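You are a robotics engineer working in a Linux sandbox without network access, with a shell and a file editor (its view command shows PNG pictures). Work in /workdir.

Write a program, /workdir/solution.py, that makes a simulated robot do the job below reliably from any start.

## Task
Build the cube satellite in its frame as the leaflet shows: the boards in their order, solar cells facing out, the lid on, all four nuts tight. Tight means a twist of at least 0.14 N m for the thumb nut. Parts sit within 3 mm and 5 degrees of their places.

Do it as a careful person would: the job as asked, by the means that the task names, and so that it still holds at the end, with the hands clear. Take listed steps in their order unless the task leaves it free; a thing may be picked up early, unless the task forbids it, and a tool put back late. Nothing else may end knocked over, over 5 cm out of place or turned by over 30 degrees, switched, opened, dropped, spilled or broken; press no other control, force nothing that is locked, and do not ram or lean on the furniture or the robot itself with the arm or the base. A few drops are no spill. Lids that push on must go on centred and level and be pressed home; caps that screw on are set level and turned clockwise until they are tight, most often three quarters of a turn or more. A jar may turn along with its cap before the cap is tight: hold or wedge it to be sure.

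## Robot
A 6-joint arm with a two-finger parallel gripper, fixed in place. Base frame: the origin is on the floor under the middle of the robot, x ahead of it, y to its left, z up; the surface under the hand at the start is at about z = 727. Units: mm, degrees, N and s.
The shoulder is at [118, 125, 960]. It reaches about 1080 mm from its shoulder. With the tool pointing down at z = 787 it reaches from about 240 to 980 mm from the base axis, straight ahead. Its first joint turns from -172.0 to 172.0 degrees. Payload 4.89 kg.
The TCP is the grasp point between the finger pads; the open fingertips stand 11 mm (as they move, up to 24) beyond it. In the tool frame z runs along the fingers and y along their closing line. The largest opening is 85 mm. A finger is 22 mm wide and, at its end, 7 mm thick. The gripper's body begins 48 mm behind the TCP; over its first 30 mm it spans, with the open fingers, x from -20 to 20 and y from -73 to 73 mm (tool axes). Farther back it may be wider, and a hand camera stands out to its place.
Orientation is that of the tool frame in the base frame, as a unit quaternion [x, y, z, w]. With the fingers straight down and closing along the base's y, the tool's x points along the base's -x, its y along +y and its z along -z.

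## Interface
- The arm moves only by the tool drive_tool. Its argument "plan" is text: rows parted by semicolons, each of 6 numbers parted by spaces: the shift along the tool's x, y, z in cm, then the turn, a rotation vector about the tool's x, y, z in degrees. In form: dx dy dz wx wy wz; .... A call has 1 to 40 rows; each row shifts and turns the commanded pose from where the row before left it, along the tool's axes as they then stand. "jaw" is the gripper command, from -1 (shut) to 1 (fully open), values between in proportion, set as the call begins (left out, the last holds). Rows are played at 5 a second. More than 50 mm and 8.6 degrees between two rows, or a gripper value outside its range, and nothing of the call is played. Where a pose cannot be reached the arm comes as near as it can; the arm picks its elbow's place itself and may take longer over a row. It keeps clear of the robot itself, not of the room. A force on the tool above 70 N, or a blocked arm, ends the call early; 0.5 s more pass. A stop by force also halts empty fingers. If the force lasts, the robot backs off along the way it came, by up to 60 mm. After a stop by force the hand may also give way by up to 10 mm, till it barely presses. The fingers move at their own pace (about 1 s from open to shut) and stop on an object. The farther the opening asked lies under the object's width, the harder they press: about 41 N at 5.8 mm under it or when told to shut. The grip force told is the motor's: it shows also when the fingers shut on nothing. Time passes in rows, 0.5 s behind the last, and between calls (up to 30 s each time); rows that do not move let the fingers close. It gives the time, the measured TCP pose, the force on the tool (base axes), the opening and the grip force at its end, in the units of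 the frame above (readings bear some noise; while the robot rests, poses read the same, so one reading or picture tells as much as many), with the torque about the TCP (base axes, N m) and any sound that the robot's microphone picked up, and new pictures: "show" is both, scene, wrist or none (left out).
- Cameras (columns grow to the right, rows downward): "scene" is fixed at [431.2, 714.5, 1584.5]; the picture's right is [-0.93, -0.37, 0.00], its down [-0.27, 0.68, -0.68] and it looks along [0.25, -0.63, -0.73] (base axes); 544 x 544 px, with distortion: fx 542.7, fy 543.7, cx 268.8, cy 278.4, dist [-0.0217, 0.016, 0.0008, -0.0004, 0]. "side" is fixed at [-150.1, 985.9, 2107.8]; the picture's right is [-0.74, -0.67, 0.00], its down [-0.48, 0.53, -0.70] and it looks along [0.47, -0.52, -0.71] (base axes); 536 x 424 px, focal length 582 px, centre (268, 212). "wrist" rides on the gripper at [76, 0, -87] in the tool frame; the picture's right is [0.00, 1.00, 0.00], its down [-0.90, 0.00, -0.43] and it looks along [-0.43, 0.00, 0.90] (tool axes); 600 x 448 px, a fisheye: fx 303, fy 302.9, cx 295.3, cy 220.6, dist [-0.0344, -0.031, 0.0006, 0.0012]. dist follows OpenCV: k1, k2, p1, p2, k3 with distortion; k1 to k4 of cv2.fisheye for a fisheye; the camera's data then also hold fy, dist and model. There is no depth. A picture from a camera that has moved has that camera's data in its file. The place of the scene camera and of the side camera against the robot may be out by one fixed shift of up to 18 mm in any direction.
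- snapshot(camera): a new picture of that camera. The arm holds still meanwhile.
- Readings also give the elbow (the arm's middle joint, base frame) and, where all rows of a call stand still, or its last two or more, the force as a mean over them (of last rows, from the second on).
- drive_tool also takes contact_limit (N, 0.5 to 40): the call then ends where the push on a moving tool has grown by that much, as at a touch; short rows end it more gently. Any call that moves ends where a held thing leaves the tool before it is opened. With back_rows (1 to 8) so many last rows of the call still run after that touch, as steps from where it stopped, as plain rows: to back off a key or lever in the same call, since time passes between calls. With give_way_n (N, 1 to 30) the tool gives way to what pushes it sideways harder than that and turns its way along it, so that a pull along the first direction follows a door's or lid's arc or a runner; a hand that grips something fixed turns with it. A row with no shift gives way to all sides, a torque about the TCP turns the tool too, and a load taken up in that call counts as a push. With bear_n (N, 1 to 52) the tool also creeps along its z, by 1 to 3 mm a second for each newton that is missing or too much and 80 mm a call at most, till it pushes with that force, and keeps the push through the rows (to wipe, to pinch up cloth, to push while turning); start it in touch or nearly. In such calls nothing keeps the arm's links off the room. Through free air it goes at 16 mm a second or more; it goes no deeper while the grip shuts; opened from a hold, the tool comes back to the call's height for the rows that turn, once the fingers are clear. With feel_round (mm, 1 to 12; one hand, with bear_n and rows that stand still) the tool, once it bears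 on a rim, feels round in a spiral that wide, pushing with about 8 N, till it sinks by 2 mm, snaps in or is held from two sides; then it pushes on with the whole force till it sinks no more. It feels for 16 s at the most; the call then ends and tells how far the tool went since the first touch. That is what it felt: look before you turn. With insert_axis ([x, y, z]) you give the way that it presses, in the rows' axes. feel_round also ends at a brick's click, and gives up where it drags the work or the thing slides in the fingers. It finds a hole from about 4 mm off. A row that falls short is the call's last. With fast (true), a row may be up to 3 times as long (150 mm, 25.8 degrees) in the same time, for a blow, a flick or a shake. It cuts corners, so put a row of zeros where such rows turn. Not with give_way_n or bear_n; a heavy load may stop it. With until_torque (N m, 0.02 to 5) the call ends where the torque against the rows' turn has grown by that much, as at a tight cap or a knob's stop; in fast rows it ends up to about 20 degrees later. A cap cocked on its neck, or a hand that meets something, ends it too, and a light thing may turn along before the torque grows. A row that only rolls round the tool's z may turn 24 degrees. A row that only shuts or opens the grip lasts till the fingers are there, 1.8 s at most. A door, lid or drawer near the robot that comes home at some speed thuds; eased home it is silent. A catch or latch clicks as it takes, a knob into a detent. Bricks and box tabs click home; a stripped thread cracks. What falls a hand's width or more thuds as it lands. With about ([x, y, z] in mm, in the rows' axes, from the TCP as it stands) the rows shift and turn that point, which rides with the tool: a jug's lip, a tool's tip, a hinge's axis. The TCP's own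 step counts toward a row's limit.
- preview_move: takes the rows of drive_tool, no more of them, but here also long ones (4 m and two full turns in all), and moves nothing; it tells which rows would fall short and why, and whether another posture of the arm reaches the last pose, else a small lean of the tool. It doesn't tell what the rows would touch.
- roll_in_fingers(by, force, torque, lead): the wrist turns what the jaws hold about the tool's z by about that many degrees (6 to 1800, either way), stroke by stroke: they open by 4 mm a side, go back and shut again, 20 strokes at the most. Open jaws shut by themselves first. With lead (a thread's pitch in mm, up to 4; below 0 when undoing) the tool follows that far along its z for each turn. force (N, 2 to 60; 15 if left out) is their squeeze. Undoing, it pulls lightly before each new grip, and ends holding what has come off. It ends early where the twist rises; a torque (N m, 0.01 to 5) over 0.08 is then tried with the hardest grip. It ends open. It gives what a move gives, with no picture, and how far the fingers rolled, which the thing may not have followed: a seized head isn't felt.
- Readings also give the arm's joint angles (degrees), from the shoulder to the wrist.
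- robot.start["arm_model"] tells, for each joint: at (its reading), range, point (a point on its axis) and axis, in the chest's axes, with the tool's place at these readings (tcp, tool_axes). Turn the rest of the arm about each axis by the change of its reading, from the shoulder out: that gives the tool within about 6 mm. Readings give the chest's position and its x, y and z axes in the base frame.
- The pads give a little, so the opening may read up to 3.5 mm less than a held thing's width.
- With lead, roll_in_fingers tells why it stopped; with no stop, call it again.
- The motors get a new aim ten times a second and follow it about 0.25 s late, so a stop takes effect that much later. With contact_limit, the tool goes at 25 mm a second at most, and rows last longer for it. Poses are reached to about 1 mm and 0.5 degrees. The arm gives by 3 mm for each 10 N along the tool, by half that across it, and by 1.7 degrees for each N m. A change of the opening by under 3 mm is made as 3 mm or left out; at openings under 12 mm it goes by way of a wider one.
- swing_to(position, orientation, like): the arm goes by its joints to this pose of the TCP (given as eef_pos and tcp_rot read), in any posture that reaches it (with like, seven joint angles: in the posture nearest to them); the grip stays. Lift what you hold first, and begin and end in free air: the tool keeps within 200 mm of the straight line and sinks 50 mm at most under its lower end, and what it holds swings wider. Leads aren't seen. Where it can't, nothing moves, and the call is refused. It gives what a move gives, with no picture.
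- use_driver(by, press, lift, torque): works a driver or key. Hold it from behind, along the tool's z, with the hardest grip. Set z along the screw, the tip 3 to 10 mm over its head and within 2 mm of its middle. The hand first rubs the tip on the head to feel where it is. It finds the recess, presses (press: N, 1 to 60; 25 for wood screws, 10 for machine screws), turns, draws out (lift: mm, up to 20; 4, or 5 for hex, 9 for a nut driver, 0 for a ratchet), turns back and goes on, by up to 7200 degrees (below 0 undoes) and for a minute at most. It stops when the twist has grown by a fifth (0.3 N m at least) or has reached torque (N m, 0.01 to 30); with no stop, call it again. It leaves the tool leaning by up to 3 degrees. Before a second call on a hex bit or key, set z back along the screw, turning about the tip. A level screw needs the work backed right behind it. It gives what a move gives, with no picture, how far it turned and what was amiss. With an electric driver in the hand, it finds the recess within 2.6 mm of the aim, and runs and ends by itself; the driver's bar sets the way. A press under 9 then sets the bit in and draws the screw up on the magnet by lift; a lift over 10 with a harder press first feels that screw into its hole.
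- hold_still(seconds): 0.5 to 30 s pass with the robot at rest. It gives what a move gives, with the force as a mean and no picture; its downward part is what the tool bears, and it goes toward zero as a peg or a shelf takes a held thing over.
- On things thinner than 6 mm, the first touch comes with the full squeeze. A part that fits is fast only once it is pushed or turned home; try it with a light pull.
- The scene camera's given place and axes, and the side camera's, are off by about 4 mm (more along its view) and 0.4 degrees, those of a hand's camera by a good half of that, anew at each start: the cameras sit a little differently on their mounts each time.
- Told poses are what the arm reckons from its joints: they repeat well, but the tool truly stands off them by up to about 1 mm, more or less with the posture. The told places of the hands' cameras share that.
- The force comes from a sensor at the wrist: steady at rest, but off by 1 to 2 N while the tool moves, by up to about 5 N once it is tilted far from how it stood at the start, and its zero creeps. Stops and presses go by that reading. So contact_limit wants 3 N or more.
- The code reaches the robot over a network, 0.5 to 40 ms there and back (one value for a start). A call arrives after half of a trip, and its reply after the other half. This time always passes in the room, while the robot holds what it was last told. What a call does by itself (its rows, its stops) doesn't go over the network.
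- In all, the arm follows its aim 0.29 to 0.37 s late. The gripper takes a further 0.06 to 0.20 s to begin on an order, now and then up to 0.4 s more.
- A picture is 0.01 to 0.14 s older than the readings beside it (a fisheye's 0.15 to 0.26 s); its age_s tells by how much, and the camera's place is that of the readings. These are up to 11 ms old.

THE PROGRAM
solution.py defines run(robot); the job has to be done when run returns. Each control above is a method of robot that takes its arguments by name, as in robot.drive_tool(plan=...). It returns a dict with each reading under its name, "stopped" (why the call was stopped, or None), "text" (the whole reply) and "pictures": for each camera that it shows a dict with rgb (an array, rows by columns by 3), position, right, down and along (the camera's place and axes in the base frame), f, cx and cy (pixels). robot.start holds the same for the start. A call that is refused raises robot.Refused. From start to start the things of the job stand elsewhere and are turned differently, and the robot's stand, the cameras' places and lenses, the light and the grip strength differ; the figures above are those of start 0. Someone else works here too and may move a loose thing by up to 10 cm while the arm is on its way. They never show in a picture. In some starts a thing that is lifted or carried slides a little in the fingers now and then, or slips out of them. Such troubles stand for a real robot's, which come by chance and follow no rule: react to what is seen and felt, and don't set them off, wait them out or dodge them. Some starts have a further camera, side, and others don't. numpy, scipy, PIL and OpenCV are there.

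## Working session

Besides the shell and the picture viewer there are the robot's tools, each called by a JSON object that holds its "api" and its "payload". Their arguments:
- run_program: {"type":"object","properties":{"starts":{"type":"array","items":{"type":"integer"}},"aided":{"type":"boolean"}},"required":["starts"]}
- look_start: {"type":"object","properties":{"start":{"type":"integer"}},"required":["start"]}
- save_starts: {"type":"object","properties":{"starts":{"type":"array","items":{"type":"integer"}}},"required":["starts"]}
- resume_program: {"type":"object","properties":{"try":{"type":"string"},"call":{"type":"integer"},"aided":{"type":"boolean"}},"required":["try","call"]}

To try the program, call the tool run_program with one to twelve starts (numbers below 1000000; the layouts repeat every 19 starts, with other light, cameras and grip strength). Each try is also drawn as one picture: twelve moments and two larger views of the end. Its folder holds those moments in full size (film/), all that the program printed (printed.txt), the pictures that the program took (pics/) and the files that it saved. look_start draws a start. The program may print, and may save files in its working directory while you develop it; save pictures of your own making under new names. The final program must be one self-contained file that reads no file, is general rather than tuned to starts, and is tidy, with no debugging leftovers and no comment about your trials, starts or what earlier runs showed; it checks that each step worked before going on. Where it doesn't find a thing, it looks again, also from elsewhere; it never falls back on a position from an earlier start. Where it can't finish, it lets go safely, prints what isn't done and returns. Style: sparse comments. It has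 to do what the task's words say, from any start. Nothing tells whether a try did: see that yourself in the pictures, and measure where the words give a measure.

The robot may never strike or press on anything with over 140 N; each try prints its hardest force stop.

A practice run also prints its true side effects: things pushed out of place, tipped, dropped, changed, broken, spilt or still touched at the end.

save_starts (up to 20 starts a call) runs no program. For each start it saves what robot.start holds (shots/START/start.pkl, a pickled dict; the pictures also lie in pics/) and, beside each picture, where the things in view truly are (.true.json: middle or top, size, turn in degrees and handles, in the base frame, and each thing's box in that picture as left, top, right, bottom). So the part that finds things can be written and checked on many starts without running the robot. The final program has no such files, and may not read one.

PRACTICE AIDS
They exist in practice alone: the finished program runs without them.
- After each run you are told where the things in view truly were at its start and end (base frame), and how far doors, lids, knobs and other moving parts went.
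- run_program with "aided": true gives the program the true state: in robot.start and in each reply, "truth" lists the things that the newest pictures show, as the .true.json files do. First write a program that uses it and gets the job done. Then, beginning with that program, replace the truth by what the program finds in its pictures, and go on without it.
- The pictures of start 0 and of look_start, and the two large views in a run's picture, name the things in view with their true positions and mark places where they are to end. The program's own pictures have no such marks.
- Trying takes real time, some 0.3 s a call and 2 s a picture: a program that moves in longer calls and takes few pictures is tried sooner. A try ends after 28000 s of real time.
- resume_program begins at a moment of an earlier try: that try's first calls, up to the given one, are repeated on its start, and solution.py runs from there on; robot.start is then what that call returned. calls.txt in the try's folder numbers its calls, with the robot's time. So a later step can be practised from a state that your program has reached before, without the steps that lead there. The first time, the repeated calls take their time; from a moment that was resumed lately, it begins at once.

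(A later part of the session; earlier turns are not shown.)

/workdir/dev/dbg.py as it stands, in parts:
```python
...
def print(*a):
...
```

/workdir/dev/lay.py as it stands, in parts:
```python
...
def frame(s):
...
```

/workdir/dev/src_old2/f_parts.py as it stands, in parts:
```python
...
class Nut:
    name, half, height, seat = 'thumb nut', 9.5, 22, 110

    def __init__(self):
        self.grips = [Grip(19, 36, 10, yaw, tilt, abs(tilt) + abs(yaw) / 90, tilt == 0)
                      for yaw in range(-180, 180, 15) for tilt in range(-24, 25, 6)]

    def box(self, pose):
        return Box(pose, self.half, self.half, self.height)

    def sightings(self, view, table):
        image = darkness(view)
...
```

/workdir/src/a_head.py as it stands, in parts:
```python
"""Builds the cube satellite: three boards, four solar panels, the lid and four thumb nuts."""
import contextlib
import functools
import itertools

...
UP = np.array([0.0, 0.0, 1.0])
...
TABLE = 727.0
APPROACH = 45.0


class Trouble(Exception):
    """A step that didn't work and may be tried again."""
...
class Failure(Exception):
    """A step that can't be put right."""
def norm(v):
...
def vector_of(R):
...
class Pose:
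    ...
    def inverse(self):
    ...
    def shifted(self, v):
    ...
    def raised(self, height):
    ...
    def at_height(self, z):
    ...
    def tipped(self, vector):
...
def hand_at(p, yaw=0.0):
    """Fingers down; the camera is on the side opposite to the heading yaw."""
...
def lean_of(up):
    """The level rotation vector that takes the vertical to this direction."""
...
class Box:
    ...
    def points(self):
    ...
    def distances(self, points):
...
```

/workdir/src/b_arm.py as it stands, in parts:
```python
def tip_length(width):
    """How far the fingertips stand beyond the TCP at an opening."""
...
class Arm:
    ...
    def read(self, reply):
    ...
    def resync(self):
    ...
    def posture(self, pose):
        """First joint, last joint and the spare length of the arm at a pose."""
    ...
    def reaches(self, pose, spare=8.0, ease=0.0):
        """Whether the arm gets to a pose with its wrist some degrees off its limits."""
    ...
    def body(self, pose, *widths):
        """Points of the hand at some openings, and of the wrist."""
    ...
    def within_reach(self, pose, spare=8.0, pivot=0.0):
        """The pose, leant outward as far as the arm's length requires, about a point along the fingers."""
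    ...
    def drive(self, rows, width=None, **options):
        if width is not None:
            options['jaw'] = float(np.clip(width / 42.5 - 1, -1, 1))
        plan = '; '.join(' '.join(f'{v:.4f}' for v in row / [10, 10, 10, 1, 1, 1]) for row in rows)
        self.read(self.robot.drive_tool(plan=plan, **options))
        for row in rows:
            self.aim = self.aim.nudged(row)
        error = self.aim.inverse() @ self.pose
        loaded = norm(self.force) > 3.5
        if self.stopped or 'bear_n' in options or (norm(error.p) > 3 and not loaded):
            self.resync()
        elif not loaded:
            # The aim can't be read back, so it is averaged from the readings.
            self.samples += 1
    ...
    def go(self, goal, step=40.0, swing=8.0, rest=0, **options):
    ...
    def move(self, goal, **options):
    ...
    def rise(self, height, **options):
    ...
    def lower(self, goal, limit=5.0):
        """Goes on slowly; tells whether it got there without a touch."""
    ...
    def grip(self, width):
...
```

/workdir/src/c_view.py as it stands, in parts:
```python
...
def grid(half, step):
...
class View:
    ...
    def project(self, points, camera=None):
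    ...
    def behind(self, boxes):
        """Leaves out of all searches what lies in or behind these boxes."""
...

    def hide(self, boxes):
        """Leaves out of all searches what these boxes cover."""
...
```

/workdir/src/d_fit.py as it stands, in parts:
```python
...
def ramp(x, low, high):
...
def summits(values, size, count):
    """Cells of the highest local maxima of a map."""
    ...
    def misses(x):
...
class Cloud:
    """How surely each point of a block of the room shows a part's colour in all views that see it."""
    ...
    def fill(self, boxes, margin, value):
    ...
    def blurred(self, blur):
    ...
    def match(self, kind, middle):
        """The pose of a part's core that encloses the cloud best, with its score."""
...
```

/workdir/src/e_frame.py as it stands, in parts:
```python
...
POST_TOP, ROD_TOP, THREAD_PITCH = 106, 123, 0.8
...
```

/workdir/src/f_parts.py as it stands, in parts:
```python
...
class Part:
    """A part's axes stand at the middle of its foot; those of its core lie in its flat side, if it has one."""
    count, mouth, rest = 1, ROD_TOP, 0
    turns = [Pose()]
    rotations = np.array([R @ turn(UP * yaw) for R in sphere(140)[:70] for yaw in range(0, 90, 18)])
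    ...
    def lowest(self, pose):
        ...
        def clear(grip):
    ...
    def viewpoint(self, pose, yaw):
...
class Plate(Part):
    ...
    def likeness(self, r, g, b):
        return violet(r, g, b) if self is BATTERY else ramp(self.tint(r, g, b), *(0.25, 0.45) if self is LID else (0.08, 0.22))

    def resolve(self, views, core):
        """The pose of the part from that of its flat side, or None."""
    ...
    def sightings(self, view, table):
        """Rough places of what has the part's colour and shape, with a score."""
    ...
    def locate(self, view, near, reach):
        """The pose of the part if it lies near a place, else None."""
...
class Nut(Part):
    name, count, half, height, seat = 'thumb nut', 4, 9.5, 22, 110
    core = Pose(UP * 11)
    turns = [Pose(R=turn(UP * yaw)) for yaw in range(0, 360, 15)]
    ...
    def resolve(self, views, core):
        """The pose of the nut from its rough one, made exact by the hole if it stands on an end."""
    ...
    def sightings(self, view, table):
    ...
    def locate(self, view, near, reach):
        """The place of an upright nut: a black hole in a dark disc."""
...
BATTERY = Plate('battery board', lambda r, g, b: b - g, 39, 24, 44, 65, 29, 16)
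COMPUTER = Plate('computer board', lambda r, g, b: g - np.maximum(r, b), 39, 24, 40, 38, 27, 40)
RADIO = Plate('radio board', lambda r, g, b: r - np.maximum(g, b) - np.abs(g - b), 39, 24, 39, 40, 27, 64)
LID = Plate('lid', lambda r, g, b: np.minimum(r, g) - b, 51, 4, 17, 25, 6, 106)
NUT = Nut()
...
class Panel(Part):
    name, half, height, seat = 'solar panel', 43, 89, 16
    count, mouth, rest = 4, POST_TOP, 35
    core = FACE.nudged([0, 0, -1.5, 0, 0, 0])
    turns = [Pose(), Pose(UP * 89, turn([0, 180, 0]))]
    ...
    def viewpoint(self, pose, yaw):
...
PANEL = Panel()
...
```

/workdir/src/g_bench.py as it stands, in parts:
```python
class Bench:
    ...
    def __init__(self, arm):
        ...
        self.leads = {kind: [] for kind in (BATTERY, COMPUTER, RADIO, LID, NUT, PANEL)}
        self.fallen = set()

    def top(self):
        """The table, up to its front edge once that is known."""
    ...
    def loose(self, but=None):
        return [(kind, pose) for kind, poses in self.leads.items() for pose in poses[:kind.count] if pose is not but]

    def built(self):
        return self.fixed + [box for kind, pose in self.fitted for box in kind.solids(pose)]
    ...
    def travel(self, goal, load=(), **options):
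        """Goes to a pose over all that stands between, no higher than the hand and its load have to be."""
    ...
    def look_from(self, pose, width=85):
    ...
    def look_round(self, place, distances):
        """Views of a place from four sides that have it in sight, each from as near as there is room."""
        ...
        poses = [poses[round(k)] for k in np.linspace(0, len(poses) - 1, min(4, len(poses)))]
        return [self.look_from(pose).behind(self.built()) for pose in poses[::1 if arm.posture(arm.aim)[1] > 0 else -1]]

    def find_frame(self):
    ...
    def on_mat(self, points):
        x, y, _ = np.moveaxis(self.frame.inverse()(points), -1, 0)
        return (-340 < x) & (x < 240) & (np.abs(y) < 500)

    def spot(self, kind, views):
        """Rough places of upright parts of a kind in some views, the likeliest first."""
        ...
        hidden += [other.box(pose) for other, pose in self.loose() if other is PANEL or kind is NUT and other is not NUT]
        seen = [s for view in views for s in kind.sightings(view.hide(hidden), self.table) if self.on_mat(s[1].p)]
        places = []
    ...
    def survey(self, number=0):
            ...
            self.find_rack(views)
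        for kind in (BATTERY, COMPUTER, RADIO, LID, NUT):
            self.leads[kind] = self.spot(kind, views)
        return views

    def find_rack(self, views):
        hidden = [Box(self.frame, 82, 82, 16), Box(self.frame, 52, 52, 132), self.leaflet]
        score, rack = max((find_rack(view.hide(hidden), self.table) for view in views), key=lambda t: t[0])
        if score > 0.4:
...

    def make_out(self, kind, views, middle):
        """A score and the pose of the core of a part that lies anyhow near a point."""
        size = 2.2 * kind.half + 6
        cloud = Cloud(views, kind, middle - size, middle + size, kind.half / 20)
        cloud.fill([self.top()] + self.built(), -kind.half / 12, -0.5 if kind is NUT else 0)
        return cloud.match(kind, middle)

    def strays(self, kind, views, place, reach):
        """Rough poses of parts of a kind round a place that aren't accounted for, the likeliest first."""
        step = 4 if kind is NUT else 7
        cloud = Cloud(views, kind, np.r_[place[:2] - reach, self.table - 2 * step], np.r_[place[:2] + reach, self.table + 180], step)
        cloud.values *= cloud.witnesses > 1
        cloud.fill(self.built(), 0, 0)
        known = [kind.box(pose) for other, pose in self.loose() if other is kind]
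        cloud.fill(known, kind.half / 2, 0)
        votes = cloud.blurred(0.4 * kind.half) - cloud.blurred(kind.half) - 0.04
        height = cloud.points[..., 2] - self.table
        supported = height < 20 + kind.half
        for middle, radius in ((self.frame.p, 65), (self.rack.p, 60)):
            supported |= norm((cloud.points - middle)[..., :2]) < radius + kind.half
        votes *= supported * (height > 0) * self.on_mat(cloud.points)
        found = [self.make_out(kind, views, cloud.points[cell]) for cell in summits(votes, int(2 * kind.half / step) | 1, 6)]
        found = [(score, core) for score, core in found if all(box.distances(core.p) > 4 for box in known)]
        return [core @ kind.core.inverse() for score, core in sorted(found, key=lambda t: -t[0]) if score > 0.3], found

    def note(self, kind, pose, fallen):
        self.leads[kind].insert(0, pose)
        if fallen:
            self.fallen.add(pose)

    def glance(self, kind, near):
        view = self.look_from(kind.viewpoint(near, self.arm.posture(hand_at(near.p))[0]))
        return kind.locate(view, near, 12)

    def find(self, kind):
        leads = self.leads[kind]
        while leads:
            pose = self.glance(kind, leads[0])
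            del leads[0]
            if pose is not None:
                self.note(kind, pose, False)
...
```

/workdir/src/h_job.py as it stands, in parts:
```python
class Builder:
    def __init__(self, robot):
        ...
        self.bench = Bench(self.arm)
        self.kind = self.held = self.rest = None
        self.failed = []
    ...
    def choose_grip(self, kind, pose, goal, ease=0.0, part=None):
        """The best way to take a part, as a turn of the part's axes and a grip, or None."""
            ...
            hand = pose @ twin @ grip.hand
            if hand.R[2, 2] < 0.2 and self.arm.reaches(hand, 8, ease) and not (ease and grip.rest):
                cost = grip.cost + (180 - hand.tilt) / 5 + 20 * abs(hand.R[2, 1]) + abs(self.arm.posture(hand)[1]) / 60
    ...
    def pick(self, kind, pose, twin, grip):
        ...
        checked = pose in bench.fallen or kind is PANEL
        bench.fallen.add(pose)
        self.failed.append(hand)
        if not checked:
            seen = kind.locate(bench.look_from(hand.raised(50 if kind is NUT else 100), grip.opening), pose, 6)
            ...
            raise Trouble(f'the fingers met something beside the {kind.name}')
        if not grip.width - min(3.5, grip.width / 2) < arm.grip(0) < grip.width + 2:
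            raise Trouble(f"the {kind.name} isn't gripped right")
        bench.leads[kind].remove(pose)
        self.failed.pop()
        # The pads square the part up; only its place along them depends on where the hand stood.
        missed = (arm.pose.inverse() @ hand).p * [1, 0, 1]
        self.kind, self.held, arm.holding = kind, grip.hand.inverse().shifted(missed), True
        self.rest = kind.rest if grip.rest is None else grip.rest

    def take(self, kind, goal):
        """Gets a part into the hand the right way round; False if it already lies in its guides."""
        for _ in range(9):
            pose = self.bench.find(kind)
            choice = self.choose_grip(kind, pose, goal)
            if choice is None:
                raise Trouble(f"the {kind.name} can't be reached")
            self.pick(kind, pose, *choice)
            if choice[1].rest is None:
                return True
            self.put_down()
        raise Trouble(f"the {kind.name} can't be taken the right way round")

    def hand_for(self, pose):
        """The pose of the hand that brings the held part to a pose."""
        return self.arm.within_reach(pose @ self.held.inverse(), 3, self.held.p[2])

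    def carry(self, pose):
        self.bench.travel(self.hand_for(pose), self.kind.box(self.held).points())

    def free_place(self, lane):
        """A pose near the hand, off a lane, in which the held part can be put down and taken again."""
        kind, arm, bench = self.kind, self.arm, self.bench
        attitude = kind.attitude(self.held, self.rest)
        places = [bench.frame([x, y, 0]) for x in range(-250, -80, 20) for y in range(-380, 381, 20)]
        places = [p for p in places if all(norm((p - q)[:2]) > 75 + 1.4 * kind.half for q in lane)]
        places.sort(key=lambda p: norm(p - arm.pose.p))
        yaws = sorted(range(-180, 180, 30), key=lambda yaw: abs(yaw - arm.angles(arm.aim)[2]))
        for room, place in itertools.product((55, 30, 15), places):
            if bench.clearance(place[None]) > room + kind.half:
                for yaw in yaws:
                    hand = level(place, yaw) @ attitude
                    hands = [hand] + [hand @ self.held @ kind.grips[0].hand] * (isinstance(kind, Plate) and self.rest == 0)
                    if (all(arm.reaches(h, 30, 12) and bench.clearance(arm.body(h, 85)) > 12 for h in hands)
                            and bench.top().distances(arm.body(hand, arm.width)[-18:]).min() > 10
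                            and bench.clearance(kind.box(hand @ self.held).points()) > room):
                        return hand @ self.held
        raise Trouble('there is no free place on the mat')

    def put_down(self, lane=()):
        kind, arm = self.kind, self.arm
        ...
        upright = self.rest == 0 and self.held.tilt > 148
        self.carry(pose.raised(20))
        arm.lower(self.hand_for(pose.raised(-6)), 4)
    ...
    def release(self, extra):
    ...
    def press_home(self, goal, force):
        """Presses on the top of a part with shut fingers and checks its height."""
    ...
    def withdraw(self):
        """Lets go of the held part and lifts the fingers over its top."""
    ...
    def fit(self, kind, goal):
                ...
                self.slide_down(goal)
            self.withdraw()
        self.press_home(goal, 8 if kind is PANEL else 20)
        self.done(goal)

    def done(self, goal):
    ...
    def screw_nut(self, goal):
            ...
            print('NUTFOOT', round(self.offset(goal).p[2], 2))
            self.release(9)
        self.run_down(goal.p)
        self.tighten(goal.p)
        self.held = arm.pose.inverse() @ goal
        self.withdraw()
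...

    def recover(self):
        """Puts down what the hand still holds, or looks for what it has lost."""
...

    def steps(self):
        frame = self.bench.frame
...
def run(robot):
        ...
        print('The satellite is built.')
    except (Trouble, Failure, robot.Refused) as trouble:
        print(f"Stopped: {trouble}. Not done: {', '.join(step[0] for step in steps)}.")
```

View /workdir/v/a.png

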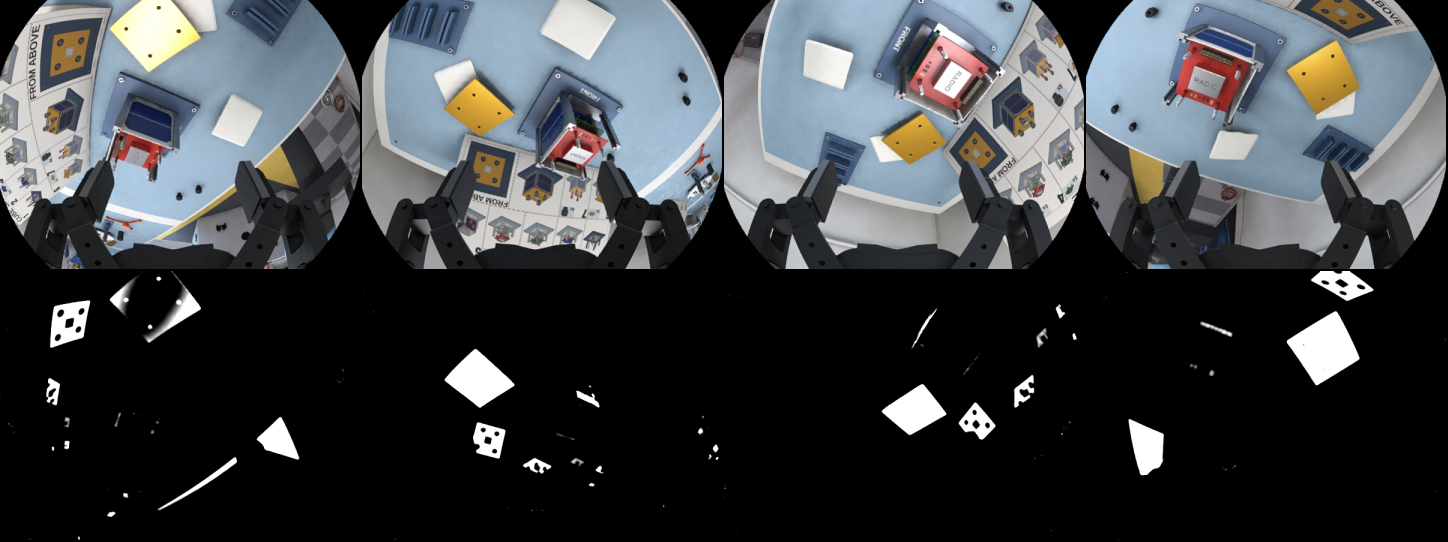

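```bash
cd /workdir && python3 - <<'E'
p='src/f_parts.py'; s=open(p).read()
s=s.replace("*(0.25, 0.45) if self is LID else (0.08, 0.22))","*(0.18, 0.3) if self is LID else (0.08, 0.22))")
s=s.replace("    count, mouth, rest = 1, ROD_TOP, 0\n","    count, mouth, rest, least_score = 1, ROD_TOP, 0, 0.28\n")
s=s.replace("    name, count, half, height, seat = 'thumb nut', 4, 9.5, 22, 110\n","    name, half, height, seat = 'thumb nut', 9.5, 22, 110\n    count, least_score = 4, 0.47\n")
s=s.replace("    count, mouth, rest = 4, POST_TOP, 35\n","    count, mouth, rest, least_score = 4, POST_TOP, 35, 0.47\n")
open(p,'w').write(s)

p='src/g_bench.py'; s=open(p).read()
s=s.replace("        self.fallen = set()\n","        self.fallen, self.guesses, self.misses = set(), set(), []\n")
s=s.replace('''        return [(kind, pose) for kind, poses in self.leads.items() for pose in poses[:kind.count] if pose is not but]
''','''        return [(kind, pose) for kind, poses in self.leads.items()
                for pose in poses[:kind.count + len(self.guesses.intersection(poses))] if pose is not but]
''')
s=s.replace('''        return [self.look_from(pose).behind(self.built()) for pose in poses[::1 if arm.posture(arm.aim)[1] > 0 else -1]]
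''','''        return [self.look_from(pose) for pose in poses[::1 if arm.posture(arm.aim)[1] > 0 else -1]]
''')
s=s.replace("return (-340 < x) & (x < 240)","return (-335 < x) & (x < 240)")
old=s[s.index('    def make_out('):]
new='''    def make_out(self, kind, views, middle):
        """A score and the pose of the core of a part that lies anyhow near a point."""
        size = 2.2 * kind.half + 6
        cloud = Cloud(views, kind, middle - size, middle + size, kind.half / 20)
        cloud.fill([self.top()] + self.built(), -kind.half / 12, -0.5 if kind is NUT else 0)
        return cloud.match(kind, middle)

    def shade(self, views):
        racked = [PANEL.box(pose) for pose in self.leads[PANEL] if pose not in self.fallen]
        return [view.behind(self.built() + racked) for view in views]

    def strays(self, kind, views, place, reach):
        """Rough poses of parts of a kind round a place that aren't accounted for, the likeliest first."""
        step = 4 if kind is NUT else 7
        cloud = Cloud(views, kind, np.r_[place[:2] - reach, self.table - 2 * step], np.r_[place[:2] + reach, self.table + 180], step)
        known = [kind.box(pose) for other, pose in self.loose() if other is kind]
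        cloud.values *= cloud.witnesses > 1
        cloud.fill(self.built(), 0, 0)
        cloud.fill(known, kind.half / 2, 0)
        height = cloud.points[..., 2] - self.table
        supported = height < 20 + kind.half
        for stand in filter(None, (self.frame, self.rack)):
            supported |= norm((cloud.points - stand.p)[..., :2]) < 65 + kind.half
        votes = (cloud.blurred(0.4 * kind.half) - cloud.blurred(kind.half) - 0.04) * supported * (height > 0) * self.on_mat(cloud.points)
        found = [self.make_out(kind, views, cloud.points[cell]) for cell in summits(votes, int(2 * kind.half / step) | 1, 6)]
        print('STRAYS', kind.name, [(round(score, 2), (core.p - self.frame.p).round()) for score, core in found])
        found = [(score - 0.1 * sum(norm(core.p - miss) < 12 for miss in self.misses), core) for score, core in found
                 if score > kind.least_score and self.on_mat(core.p) and all(box.distances(core.p) > 4 for box in known)]
        return [core @ kind.core.inverse() for _, core in sorted(found, key=lambda t: -t[0])[:3]]

    def guess(self, kind, poses):
        self.leads[kind][:0] = poses
        self.fallen.update(poses)
        self.guesses.update(poses)

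    def search(self, kind, place):
        """Looks round a place for a part that has fallen or been moved."""
        place = np.r_[place[:2], self.table + 20]
        self.arm.rise(self.table + 240)
        views = self.shade(self.look_round(place, (220, 260, 300)))
        if len(views) > 1:
            self.guess(kind, self.strays(kind, views, place, 280))

    def note(self, kind, pose, fallen):
        self.leads[kind] = [pose] + [lead for lead in self.leads[kind] if lead not in self.guesses]
        if fallen:
            self.fallen.add(pose)

    def glance(self, kind, near):
        """The pose of a part that stands near a pose as it should, or None."""
        view = self.look_from(kind.viewpoint(near, self.arm.posture(hand_at(near.p))[0]))
        return kind.locate(view, near, 12)

    def examine(self, kind, near):
        """The pose of a part that lies anyhow near a pose, or None."""
        middle = (near @ kind.core).p
        views = self.shade(self.look_round(middle, (100, 135, 170, 210, 250)))
        if len(views) < 2:
            return None
        score, core = self.make_out(kind, views, middle)
        print('EXAMINE', kind.name, round(score, 2), (core.p - self.frame.p).round(), round(core.tilt))
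        return kind.resolve(views, core) if score > kind.least_score else None

    def find(self, kind):
        """The pose of the next part of a kind; it stays the first of the leads."""
        for number in range(4):
            if number:
                views = self.survey(number)
                if len(self.leads[kind]) + sum(other is kind for other, _ in self.fitted) < kind.count + (number > 1):
                    self.guess(kind, self.strays(kind, self.shade(views), self.frame.p, 480))
            while self.leads[kind]:
                near = self.leads[kind][0]
                pose = (self.examine if near in self.fallen else self.glance)(kind, near)
                self.leads[kind].remove(near)
                if pose is not None:
                    self.note(kind, pose, near in self.fallen)
                    return pose
                if near not in self.guesses:
                    self.search(kind, near.p)
        raise Failure(f'no {kind.name} is to be found')

    def feel_edge(self):
        """Finds the table's front edge with the fingertips."""
        arm = self.arm
        for x in range(-360, -600, -50):
            tips = [self.frame @ hand_at([x, y, tip_length(0) - 10]) for y in (-200, -100, 0, -300, 100)]
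            hand = max(tips, key=lambda hand: min(100, self.clearance(hand.p[None])))
            self.travel(hand.raised(30), width=0)
            if arm.lower(hand, 4) and not arm.lower(hand.shifted(80 * self.frame.R[:, 0]), 4):
                arm.resync()
                self.edge = self.frame.inverse()(arm.pose.p)[0] + 11
                print('EDGE', self.edge, arm.force)
                return arm.move(arm.aim.shifted(-8 * self.frame.R[:, 0]))
        raise Trouble("the table's edge wasn't found")

    def routes(self, kind, start, part):
        """Places on the table, what it costs to slide a part from a point to each, and the room there."""
        places = self.frame(grid(500, 10))
        fixed, loose = (np.min([box.distances(places + UP * 3) for box in boxes], axis=0) - 1.4 * kind.half
                        for boxes in (self.built(), self.boxes(part)))
        hand = np.min([box.distances(places + UP * 85) for box in self.boxes(part)], axis=0) - 90
        inside = grid(500, 10)[..., 0] - (self.edge or -300)
        toll = 1 + 400 * ramp(np.minimum(fixed, hand), 12, -60) ** 2 + 40 * ramp(loose, 12, -60) ** 2 + 3 * ramp(inside, 60, 10)
        costs = np.where(norm(places - start) == norm(places - start).min(), 0, np.inf)
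        lengths = norm(grid(1, 1))
        for _ in range(150):
            padded = np.pad(costs, 1, constant_values=np.inf)
            costs = np.min([padded[i:, j:][:len(costs), :len(costs)] + lengths[i, j] * toll for i, j in np.ndindex(3, 3)], axis=0)
        return places, costs, np.min([loose, hand], axis=0)


def way_back(costs, cell):
    """The cells from the cheapest of a map to this one."""
    cells = [np.array(cell)]
    while costs[tuple(cells[0])] > 0:
        near = np.clip(cells[0] + list(np.ndindex(3, 3)) - 1, 0, len(costs) - 1)
        cells.insert(0, near[costs[tuple(near.T)].argmin()])
    return tuple(np.transpose(cells))
'''
s=s.replace(old,new)
s=s.replace('''        for kind in (BATTERY, COMPUTER, RADIO, LID, NUT):
            self.leads[kind] = self.spot(kind, views)
''','''        for kind in (BATTERY, COMPUTER, RADIO, LID, NUT):
            if not self.leads[kind] and sum(other is kind for other, _ in self.fitted) < kind.count:
                self.leads[kind] = self.spot(kind, views)
''')
s=s.replace('''        seen = [s for view in views for s in kind.sightings(view.hide(hidden), self.table)''','''        seen = [s for view in views for s in kind.sightings(view.without(hidden), self.table)''')
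s=s.replace("find_rack(view.hide(hidden), self.table)","find_rack(view.without(hidden), self.table)")
open(p,'w').write(s)

p='src/c_view.py'; s=open(p).read()
old=s[s.index('    def hide('):]
new='''    def without(self, boxes):
        """A copy that leaves out all that these boxes cover."""
        view = copy.copy(self)
        view.clear = self.clear.copy()
        for box in boxes:
            cv2.fillConvexPoly(view.clear, cv2.convexHull(self.project(box.points()).astype(np.int32)), 0)
        return view
'''
s=s.replace(old,new); open(p,'w').write(s)
p='src/a_head.py'; s=open(p).read()
s=s.replace("import contextlib\n","import contextlib\nimport copy\n"); open(p,'w').write(s)

p='src/b_arm.py'; s=open(p).read()
s=s.replace('''        self.read(self.robot.drive_tool(plan=plan, **options))
''','''        try:
            self.read(self.robot.drive_tool(plan=plan, **options))
        except self.robot.Refused as refusal:
            raise Trouble(f'a move was refused ({refusal})') from None
''')
open(p,'w').write(s)

p='src/h_job.py'; s=open(p).read()
s=s.replace("and not (ease and grip.rest):","and not (ease and kind is PANEL and grip.rest):")
s=s.replace('''        bench.fallen.add(pose)
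        self.failed.append(hand)
''','''        bench.misses.append((pose @ kind.core).p)
        self.failed.append(hand)
        self.kind, self.lead = kind, pose
''')
s=s.replace('''        bench.leads[kind].remove(pose)
        self.failed.pop()
''','''        bench.leads[kind].remove(pose)
        bench.misses.pop()
        self.failed.pop()
''')
s=s.replace("        self.kind, self.held, arm.holding = kind, grip.hand.inverse().shifted(missed), True\n","        self.held, arm.holding = grip.hand.inverse().shifted(missed), True\n")
s=s.replace("self.kind = self.held = self.rest = None","self.kind = self.lead = self.held = self.rest = None")
old=s[s.index('    def take('):s.index('    def hand_for(')]
new='''    def take(self, kind, goal):
        """Gets a part into the hand the right way round; False if it already lies in its guides."""
        for _ in range(12):
            pose = self.bench.find(kind)
            print('FOUND', kind.name, ((pose @ kind.core).p - self.bench.frame.p).round(1), round((pose @ kind.core).tilt), round(pose.yaw))
            offsets = [goal.inverse() @ pose @ twin for twin in kind.turns]
            if any(norm(off.p[:2]) < 4 and norm(vector_of(off.R)) < 10 and off.p[2] < kind.mouth - kind.seat - 2 for off in offsets):
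                self.kind = kind
                self.bench.leads[kind].remove(pose)
                return False
            choice = self.choose_grip(kind, pose, goal)
            if choice is None:
                self.drag(kind, pose, goal)
                continue
            print('GRIP', choice[1].rest, choice[1].hand.p.round(), round((pose @ choice[0] @ choice[1].hand).tilt))
            self.pick(kind, pose, *choice)
            if choice[1].rest is None:
                return True
            self.put_down()
        raise Trouble(f"the {kind.name} can't be taken the right way round")

    def plan_drag(self, kind, pose, goal):
        """Places on the way to where a part can be gripped, the room at each, and how far to turn the part."""
        bench = self.bench
        core = pose @ kind.core
        thin = kind is PANEL or kind is LID and pose.tilt > 90
        if thin and bench.edge is None:
            bench.feel_edge()
        start = np.r_[core.p[:2], bench.table]
        places, costs, room = bench.routes(kind, start, pose)
        flat = core.tipped(lean_of(core.R[:, 2]) * (90 * round(core.tilt / (180 if thin else 90)) * (1 + thin) / max(core.tilt, 1e-6) - 1))
        flat = flat.raised(bench.table - kind.lowest(flat @ kind.core.inverse()))
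        if thin:
            row = round((bench.edge + OVERHANG + 500) / 10)
            cells = [(row, column) for column in range(5, 96, 3)]
        else:
            cells = [cell for cell in np.ndindex(costs.shape) if cell[0] > 24 and room[cell] > 15 and sum(cell) % 4 == 0]
        for cell in sorted(cells, key=lambda cell: costs[cell] + 5 * max(0, 20 - room[cell]))[:30]:
            end = places[cell] + bench.frame.R[:, 0] * (bench.edge + OVERHANG - bench.frame.inverse()(places[cell])[0] if thin else 0)
            for angle in sorted(range(-90, 91, 10), key=abs) if thin else (0,):
                there = flat.tipped(UP * angle).shifted(end - start) @ kind.core.inverse()
                if self.choose_grip(kind, there, goal, 4, pose):
                    way = way_back(costs, cell)
                    route = ndimage.uniform_filter1d(np.r_[[start], places[way][1:-1], [end]], 3, axis=0, mode='nearest')
                    return np.r_[[start], route[1:-1], [end]], np.resize(room[way], len(route)), angle, there
        raise Trouble(f"the {kind.name} can't be reached")

    def clear_lane(self, kind, pose, route):
        """Moves one loose part that is in the way of another; tells whether there was one."""
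        bench = self.bench
        for other, place in bench.loose(pose):
            gaps = other.box(place).distances(route)
            if other is not PANEL and gaps.min() < min(1.25 * kind.half, gaps[0] - 5) and self.choose_grip(other, place, None):
                bench.leads[other].remove(place)
                bench.leads[other].insert(0, place)
                place = bench.find(other)
                choice = self.choose_grip(other, place, None)
                if choice is not None:
                    self.pick(other, place, *choice)
                    self.put_down(route)
                    return True
        return False

    def drag(self, kind, pose, goal):
        """Slides a part under the fingertips to where it can be gripped: a thin one to the table's edge."""
        arm, bench = self.arm, self.bench
        route, room, angle, there = self.plan_drag(kind, pose, goal)
        if self.clear_lane(kind, pose, route):
            return
        core = pose @ kind.core
        shares = np.cumsum(np.r_[0, np.clip(room[1:], 0.2, 30)])
        angles = angle * shares / shares[-1]
        if abs(core.R[2, 2]) < 0.995 and kind is not NUT and len(route) > 9:
            route, angles = route[:7], 0 * angles[:7]
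            there = there.tipped(-UP * angle)
            there = there.shifted((route[-1] - (there @ kind.core).p) * [1, 1, 0])
        width = 60 if kind in (PANEL, LID) else 0
        tip = tip_length(width)

        def hands(yaw):
            return [arm.within_reach(hand_at(np.r_[p[:2], core.p[2] + 2 + tip], yaw + a), 8, tip) for p, a in zip(route, angles)]

        def merit(yaw):
            poses = hands(yaw)
            clearance = min(bench.clearance(arm.body(hand, width)[::3], pose) for hand in poses[::3])
            uneven = abs(poses[0].R[:, 1] @ core.R[:, 2]) * width
            return min(clearance, 15) - 2 * uneven - 3 * abs(poses[-1].R[:, 1] @ bench.frame.R[:, 0]) - 99 * (not all(arm.reaches(p, 5) for p in poses))

        first = arm.posture(hand_at(route[0]))[0]
        poses = hands(max(first - angle / 2 + np.arange(-165, 166, 15), key=lambda yaw: merit(yaw) - abs(yaw - first) / 60))
        print('DRAG', (route[[0, -1]] - bench.frame.p).round().tolist(), len(route), angle, round(poses[0].yaw))
        bench.travel(poses[0].at_height(kind.box(pose).points()[:, 2].max() + tip + 12), width=width)
        if not arm.lower(poses[0].raised(-8), 3):
            for hand in poses[4:-2:4] + poses[-1:]:
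                arm.go(hand.at_height(arm.aim.p[2]), step=7, swing=4, bear_n=4)
        arm.go(arm.within_reach(arm.aim.raised(40), 3), step=8)
        bench.leads[kind].remove(pose)
        bench.note(kind, there, True)

'''
s=s.replace(old,new)
s=s.replace("self.carry(pose.raised(20))","self.carry(pose.raised(30))")
old=s[s.index('    def recover('):s.index('    def steps(')]
new='''    def let_go(self):
        """Puts down what the hand holds, or opens it and backs off."""
        arm = self.arm
        if arm.holding:
            return self.put_down()
        arm.grip(max(24, arm.width + 10))
        arm.go(arm.within_reach(arm.aim @ Pose(-UP * APPROACH), 4), step=15)

    def recover(self):
        """Frees the hand and looks for the part that was lost or missed."""
        bench, place = self.bench, self.arm.pose.p
        self.let_go()
        if self.kind is not None:
            bench.leads[self.kind] = [lead for lead in bench.leads[self.kind] if lead is not self.lead]
            bench.search(self.kind, place)
            self.kind = None

    def attempt(self, step, *arguments):
        for number in range(10):
            try:
                if number:
                    self.recover()
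                return step(*arguments)
            except Trouble as trouble:
                print(f'Trouble: {trouble}.')
        raise Failure('a step went wrong too often')

'''
s=s.replace(old,new)
s=s.replace('''    except (Trouble, Failure, robot.Refused) as trouble:
        print(f"Stopped: {trouble}. Not done: {', '.join(step[0] for step in steps)}.")
''','''    except (Trouble, Failure) as trouble:
        print(f"Stopped: {trouble}. Not done: {', '.join(step[0] for step in steps)}.")
        with contextlib.suppress(Trouble):
            builder.let_go()
            builder.arm.rise(builder.bench.table + 300)
''')
s=s.replace('''        arm.grip(0)
        arm.go(arm.within_reach(hand.raised(10), 3), step=6, contact_limit=12)
''','''        arm.grip(0)
        arm.go(arm.within_reach(hand.raised(10), 3), step=6, contact_limit=12)
''')
s=s.replace('''            self.withdraw()
        self.press_home(goal, 8''','''            self.withdraw()
        else:
            self.bench.travel(self.arm.within_reach(hand_at(goal(UP * (kind.mouth - kind.seat + kind.height + 35)), goal.yaw)), width=0)
        self.press_home(goal, 8''')
s=s.replace('''            self.release(9)
''','''            self.release(9)
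        else:
            self.bench.travel(hand_at(goal.p + UP * 70), width=28)
''')
open(p,'w').write(s)
p='src/a_head.py'; s=open(p).read()
s=s.replace("APPROACH = 45.0\n","APPROACH = 45.0\nOVERHANG = 15.0\n"); open(p,'w').write(s)
E
dev/build.sh; sed -n '/def press_home/,/def withdraw/p' src/h_job.py
```

```text
1735 solution.py
    def press_home(self, goal, force):
        """Presses on the top of a part with shut fingers and checks its height."""
        arm, kind = self.arm, self.kind
        hand = hand_at(goal(UP * (kind.height + tip_length(0))), arm.angles(arm.aim)[2])
        arm.grip(0)
        arm.go(arm.within_reach(hand.raised(10), 3), step=6, contact_limit=12)
        arm.lower(arm.within_reach(hand.raised(-4), 3))
        arm.drive([STILL] * 5, bear_n=force)
        gap = arm.pose.p[2] - hand.p[2]
        print('GAP', kind.name, round(gap, 2))
        arm.go(arm.within_reach(arm.aim.raised(25), 3), width=12)
        if not -2.6 < gap < 1.6:
            raise Trouble(f"the {kind.name} isn't home: its top is off by {gap:.1f} mm")

    def withdraw(self):
```

```bash
cd /workdir && ls && ls src dev && wc -l src/*.py && cat dev/build.sh && cat dev/dbg.py
```

```text
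__pycache__
dev
ds
pics
runs
shots
solution.py
src
start0
v
dev:
ba0.py
base.py
build.sh
cal.pkl
cal0.npy
cases.py
collect.py
dbg.py
e1.py
e14.py
e15.py
e2.py
e3.py
e4.py
e5.py
e6.py
e7.py
e8.py
e9.py
geo.py
lay.py
load.py
mode.py
mont.py
show.py
src_old1
src_old2
state20.pkl
stats.py
t1.py
t10.py
t11.py
t12.py
t13.py
t14.py
t2.py
t3.py
t4.py
t5.py
t6.py
t7.py
t8.py
t9.py
v1.py
v2.py
v3.py
x1.py
x2.py
x3.py

src:
a_head.py
b_arm.py
c_view.py
d_fit.py
e_frame.py
f_parts.py
g_bench.py
h_job.py
  133 src/a_head.py
  179 src/b_arm.py
   85 src/c_view.py
  187 src/d_fit.py
   55 src/e_frame.py
  354 src/f_parts.py
  260 src/g_bench.py
  399 src/h_job.py
 1652 total
#!/bin/bash
# build.sh [extra files...]  : debug build; build.sh final : clean build
cd /workdir
if [ "$1" = final ]; then cat src/*.py > solution.py; else cat src/*.py dev/dbg.py "$@" > solution.py; fi
python3 -m py_compile solution.py && wc -l solution.py


# ---- debug wrapper (never part of the final program) ----
import pickle, sys, time
np.set_printoptions(suppress=True, precision=2, linewidth=200)
LOG = open('log.txt', 'w', buffering=1)
_print = print
def print(*a):
    _print(*a, file=LOG)
    if not str(a[0]).isupper() or a[0] in ('SLIP', 'FELL', 'TROUBLE'): _print(*a)
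def who(depth=2):
    f = sys._getframe(depth); n = []
    while f and f.f_code.co_name != 'run':
        if f.f_code.co_name not in ('_drive', '_look', 'attempt', '<listcomp>', 'go', 'move', '_read'): n.append(f.f_code.co_name)
        f = f.f_back
    return '>'.join(n[::-1])
_r = Arm.read
def _read(self, reply):
    _r(self, reply)
    if hasattr(self, 'aim'):
        _print(f"{reply['time']:.1f} {who()} p {self.pose.p.round(1)} a {self.angles(self.pose).round(1)} F {self.force.round(1)} M {reply['moment']} w {self.width} g {reply['gripper_force']} {(self.stopped or '')[:90]}", *[k for k in reply if 'reach' in k], file=LOG)
Arm.read = _read
_l = Arm.look; N = [0]
def _look(self):
    v = _l(self); N[0] += 1; w = who(); b = BUILDER[0]
    name = f"{N[0]:03d}_{w.replace('>look_from', '').replace('>look', '').split('>')[-1]}"
    held = b.held and b.arm.holding and (b.held.p, b.held.R)
    pickle.dump(dict(pic=v.picture, p=v.tool.p, R=v.tool.R, width=v.width, truth=self.reply.get('truth'), seat=(self.seat.p, self.seat.R), mat=b.bench.mat, held=held, kind=b.kind and b.kind.name,
                     frame=b.bench.frame and (b.bench.frame.p, b.bench.frame.R), time=self.reply['time']), open(name + '.pkl', 'wb'))
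    _print('   PIC', name, file=LOG)
    if held and self.reply.get('truth'):
        c = (v.tool @ b.held)(UP * getattr(b.kind, 'height', 89) / 2)
        T = [t for t in self.reply['truth'] if b.kind.name in t['name']]
        if T:
            t = min(T, key=lambda t: norm(t['centre'] - c))
            _print('   HELD', b.kind.name, 'true-believed (tool axes)', ((t['centre'] - c) @ v.tool.R).round(1), 'yaw', t['yaw'], round((v.tool @ b.held).yaw, 1), 'tilt', t['tilt'], file=LOG)
    return v
Arm.look = _look
BUILDER = []
_i = Builder.__init__
def _init(self, robot):
    BUILDER[:] = [self]; _i(self, robot)
Builder.__init__ = _init
def save_state(b, name):
    arm = b.arm; robot = arm.robot; arm.robot = None
    def plain(o):
        if isinstance(o, Pose): return ('Pose', o.p, o.R, o in b.bench.fallen)
        if isinstance(o, Part): return ('Part', o.name)
        if isinstance(o, set): return set()
        if isinstance(o, tuple): return [plain(x) for x in o]
        if isinstance(o, Box): return ('Box', plain(o.pose), o.half)
        if isinstance(o, list): return [plain(x) for x in o]
        if isinstance(o, dict): return {k.name: plain(v) for k, v in o.items()}
        return o
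    d = dict(bench={k: plain(v) for k, v in vars(b.bench).items() if k != 'arm'}, seat=plain(arm.seat), told=plain(arm.told_seat), model=robot.start['arm_model'])
    arm.robot = robot
    pickle.dump(d, open(name, 'wb'))
def load_state(robot, name):
    d = pickle.load(open(name, 'rb'))
    kinds = {k.name: k for k in (BATTERY, COMPUTER, RADIO, LID, NUT, PANEL)}
    fallen = set()
    def rich(o):
        if isinstance(o, tuple) and o and isinstance(o[0], str):
            if o[0] == 'Pose':
                p = Pose(o[1], o[2])
                if o[3]: fallen.add(p)
                return p
            if o[0] == 'Part': return kinds[o[1]]
            x = Box.__new__(Box); x.pose, x.half = rich(o[1]), o[2]; return x
        if isinstance(o, list): return [rich(x) for x in o]
        if isinstance(o, dict): return {kinds[k]: rich(v) for k, v in o.items()}
        return o
    robot.start['arm_model'] = d['model']
    if 'wrist' not in robot.start.get('pictures', {}):
        robot.start['pictures'] = robot.snapshot(camera='wrist')['pictures']
    b = Builder(robot)
    for k, v in d['bench'].items(): setattr(b.bench, k, rich(v))
    b.bench.fallen = fallen
    b.arm.seat, b.arm.told_seat = rich(d['seat']), rich(d['told'])
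    return b
def truth(b, name, show='both'):
    b.arm.drive([STILL], show=show)
    return [(np.round(t['centre'] - b.bench.frame.p, 1), t['yaw'], t['tilt']) for t in b.arm.reply['truth'] if name in t['name']]
```

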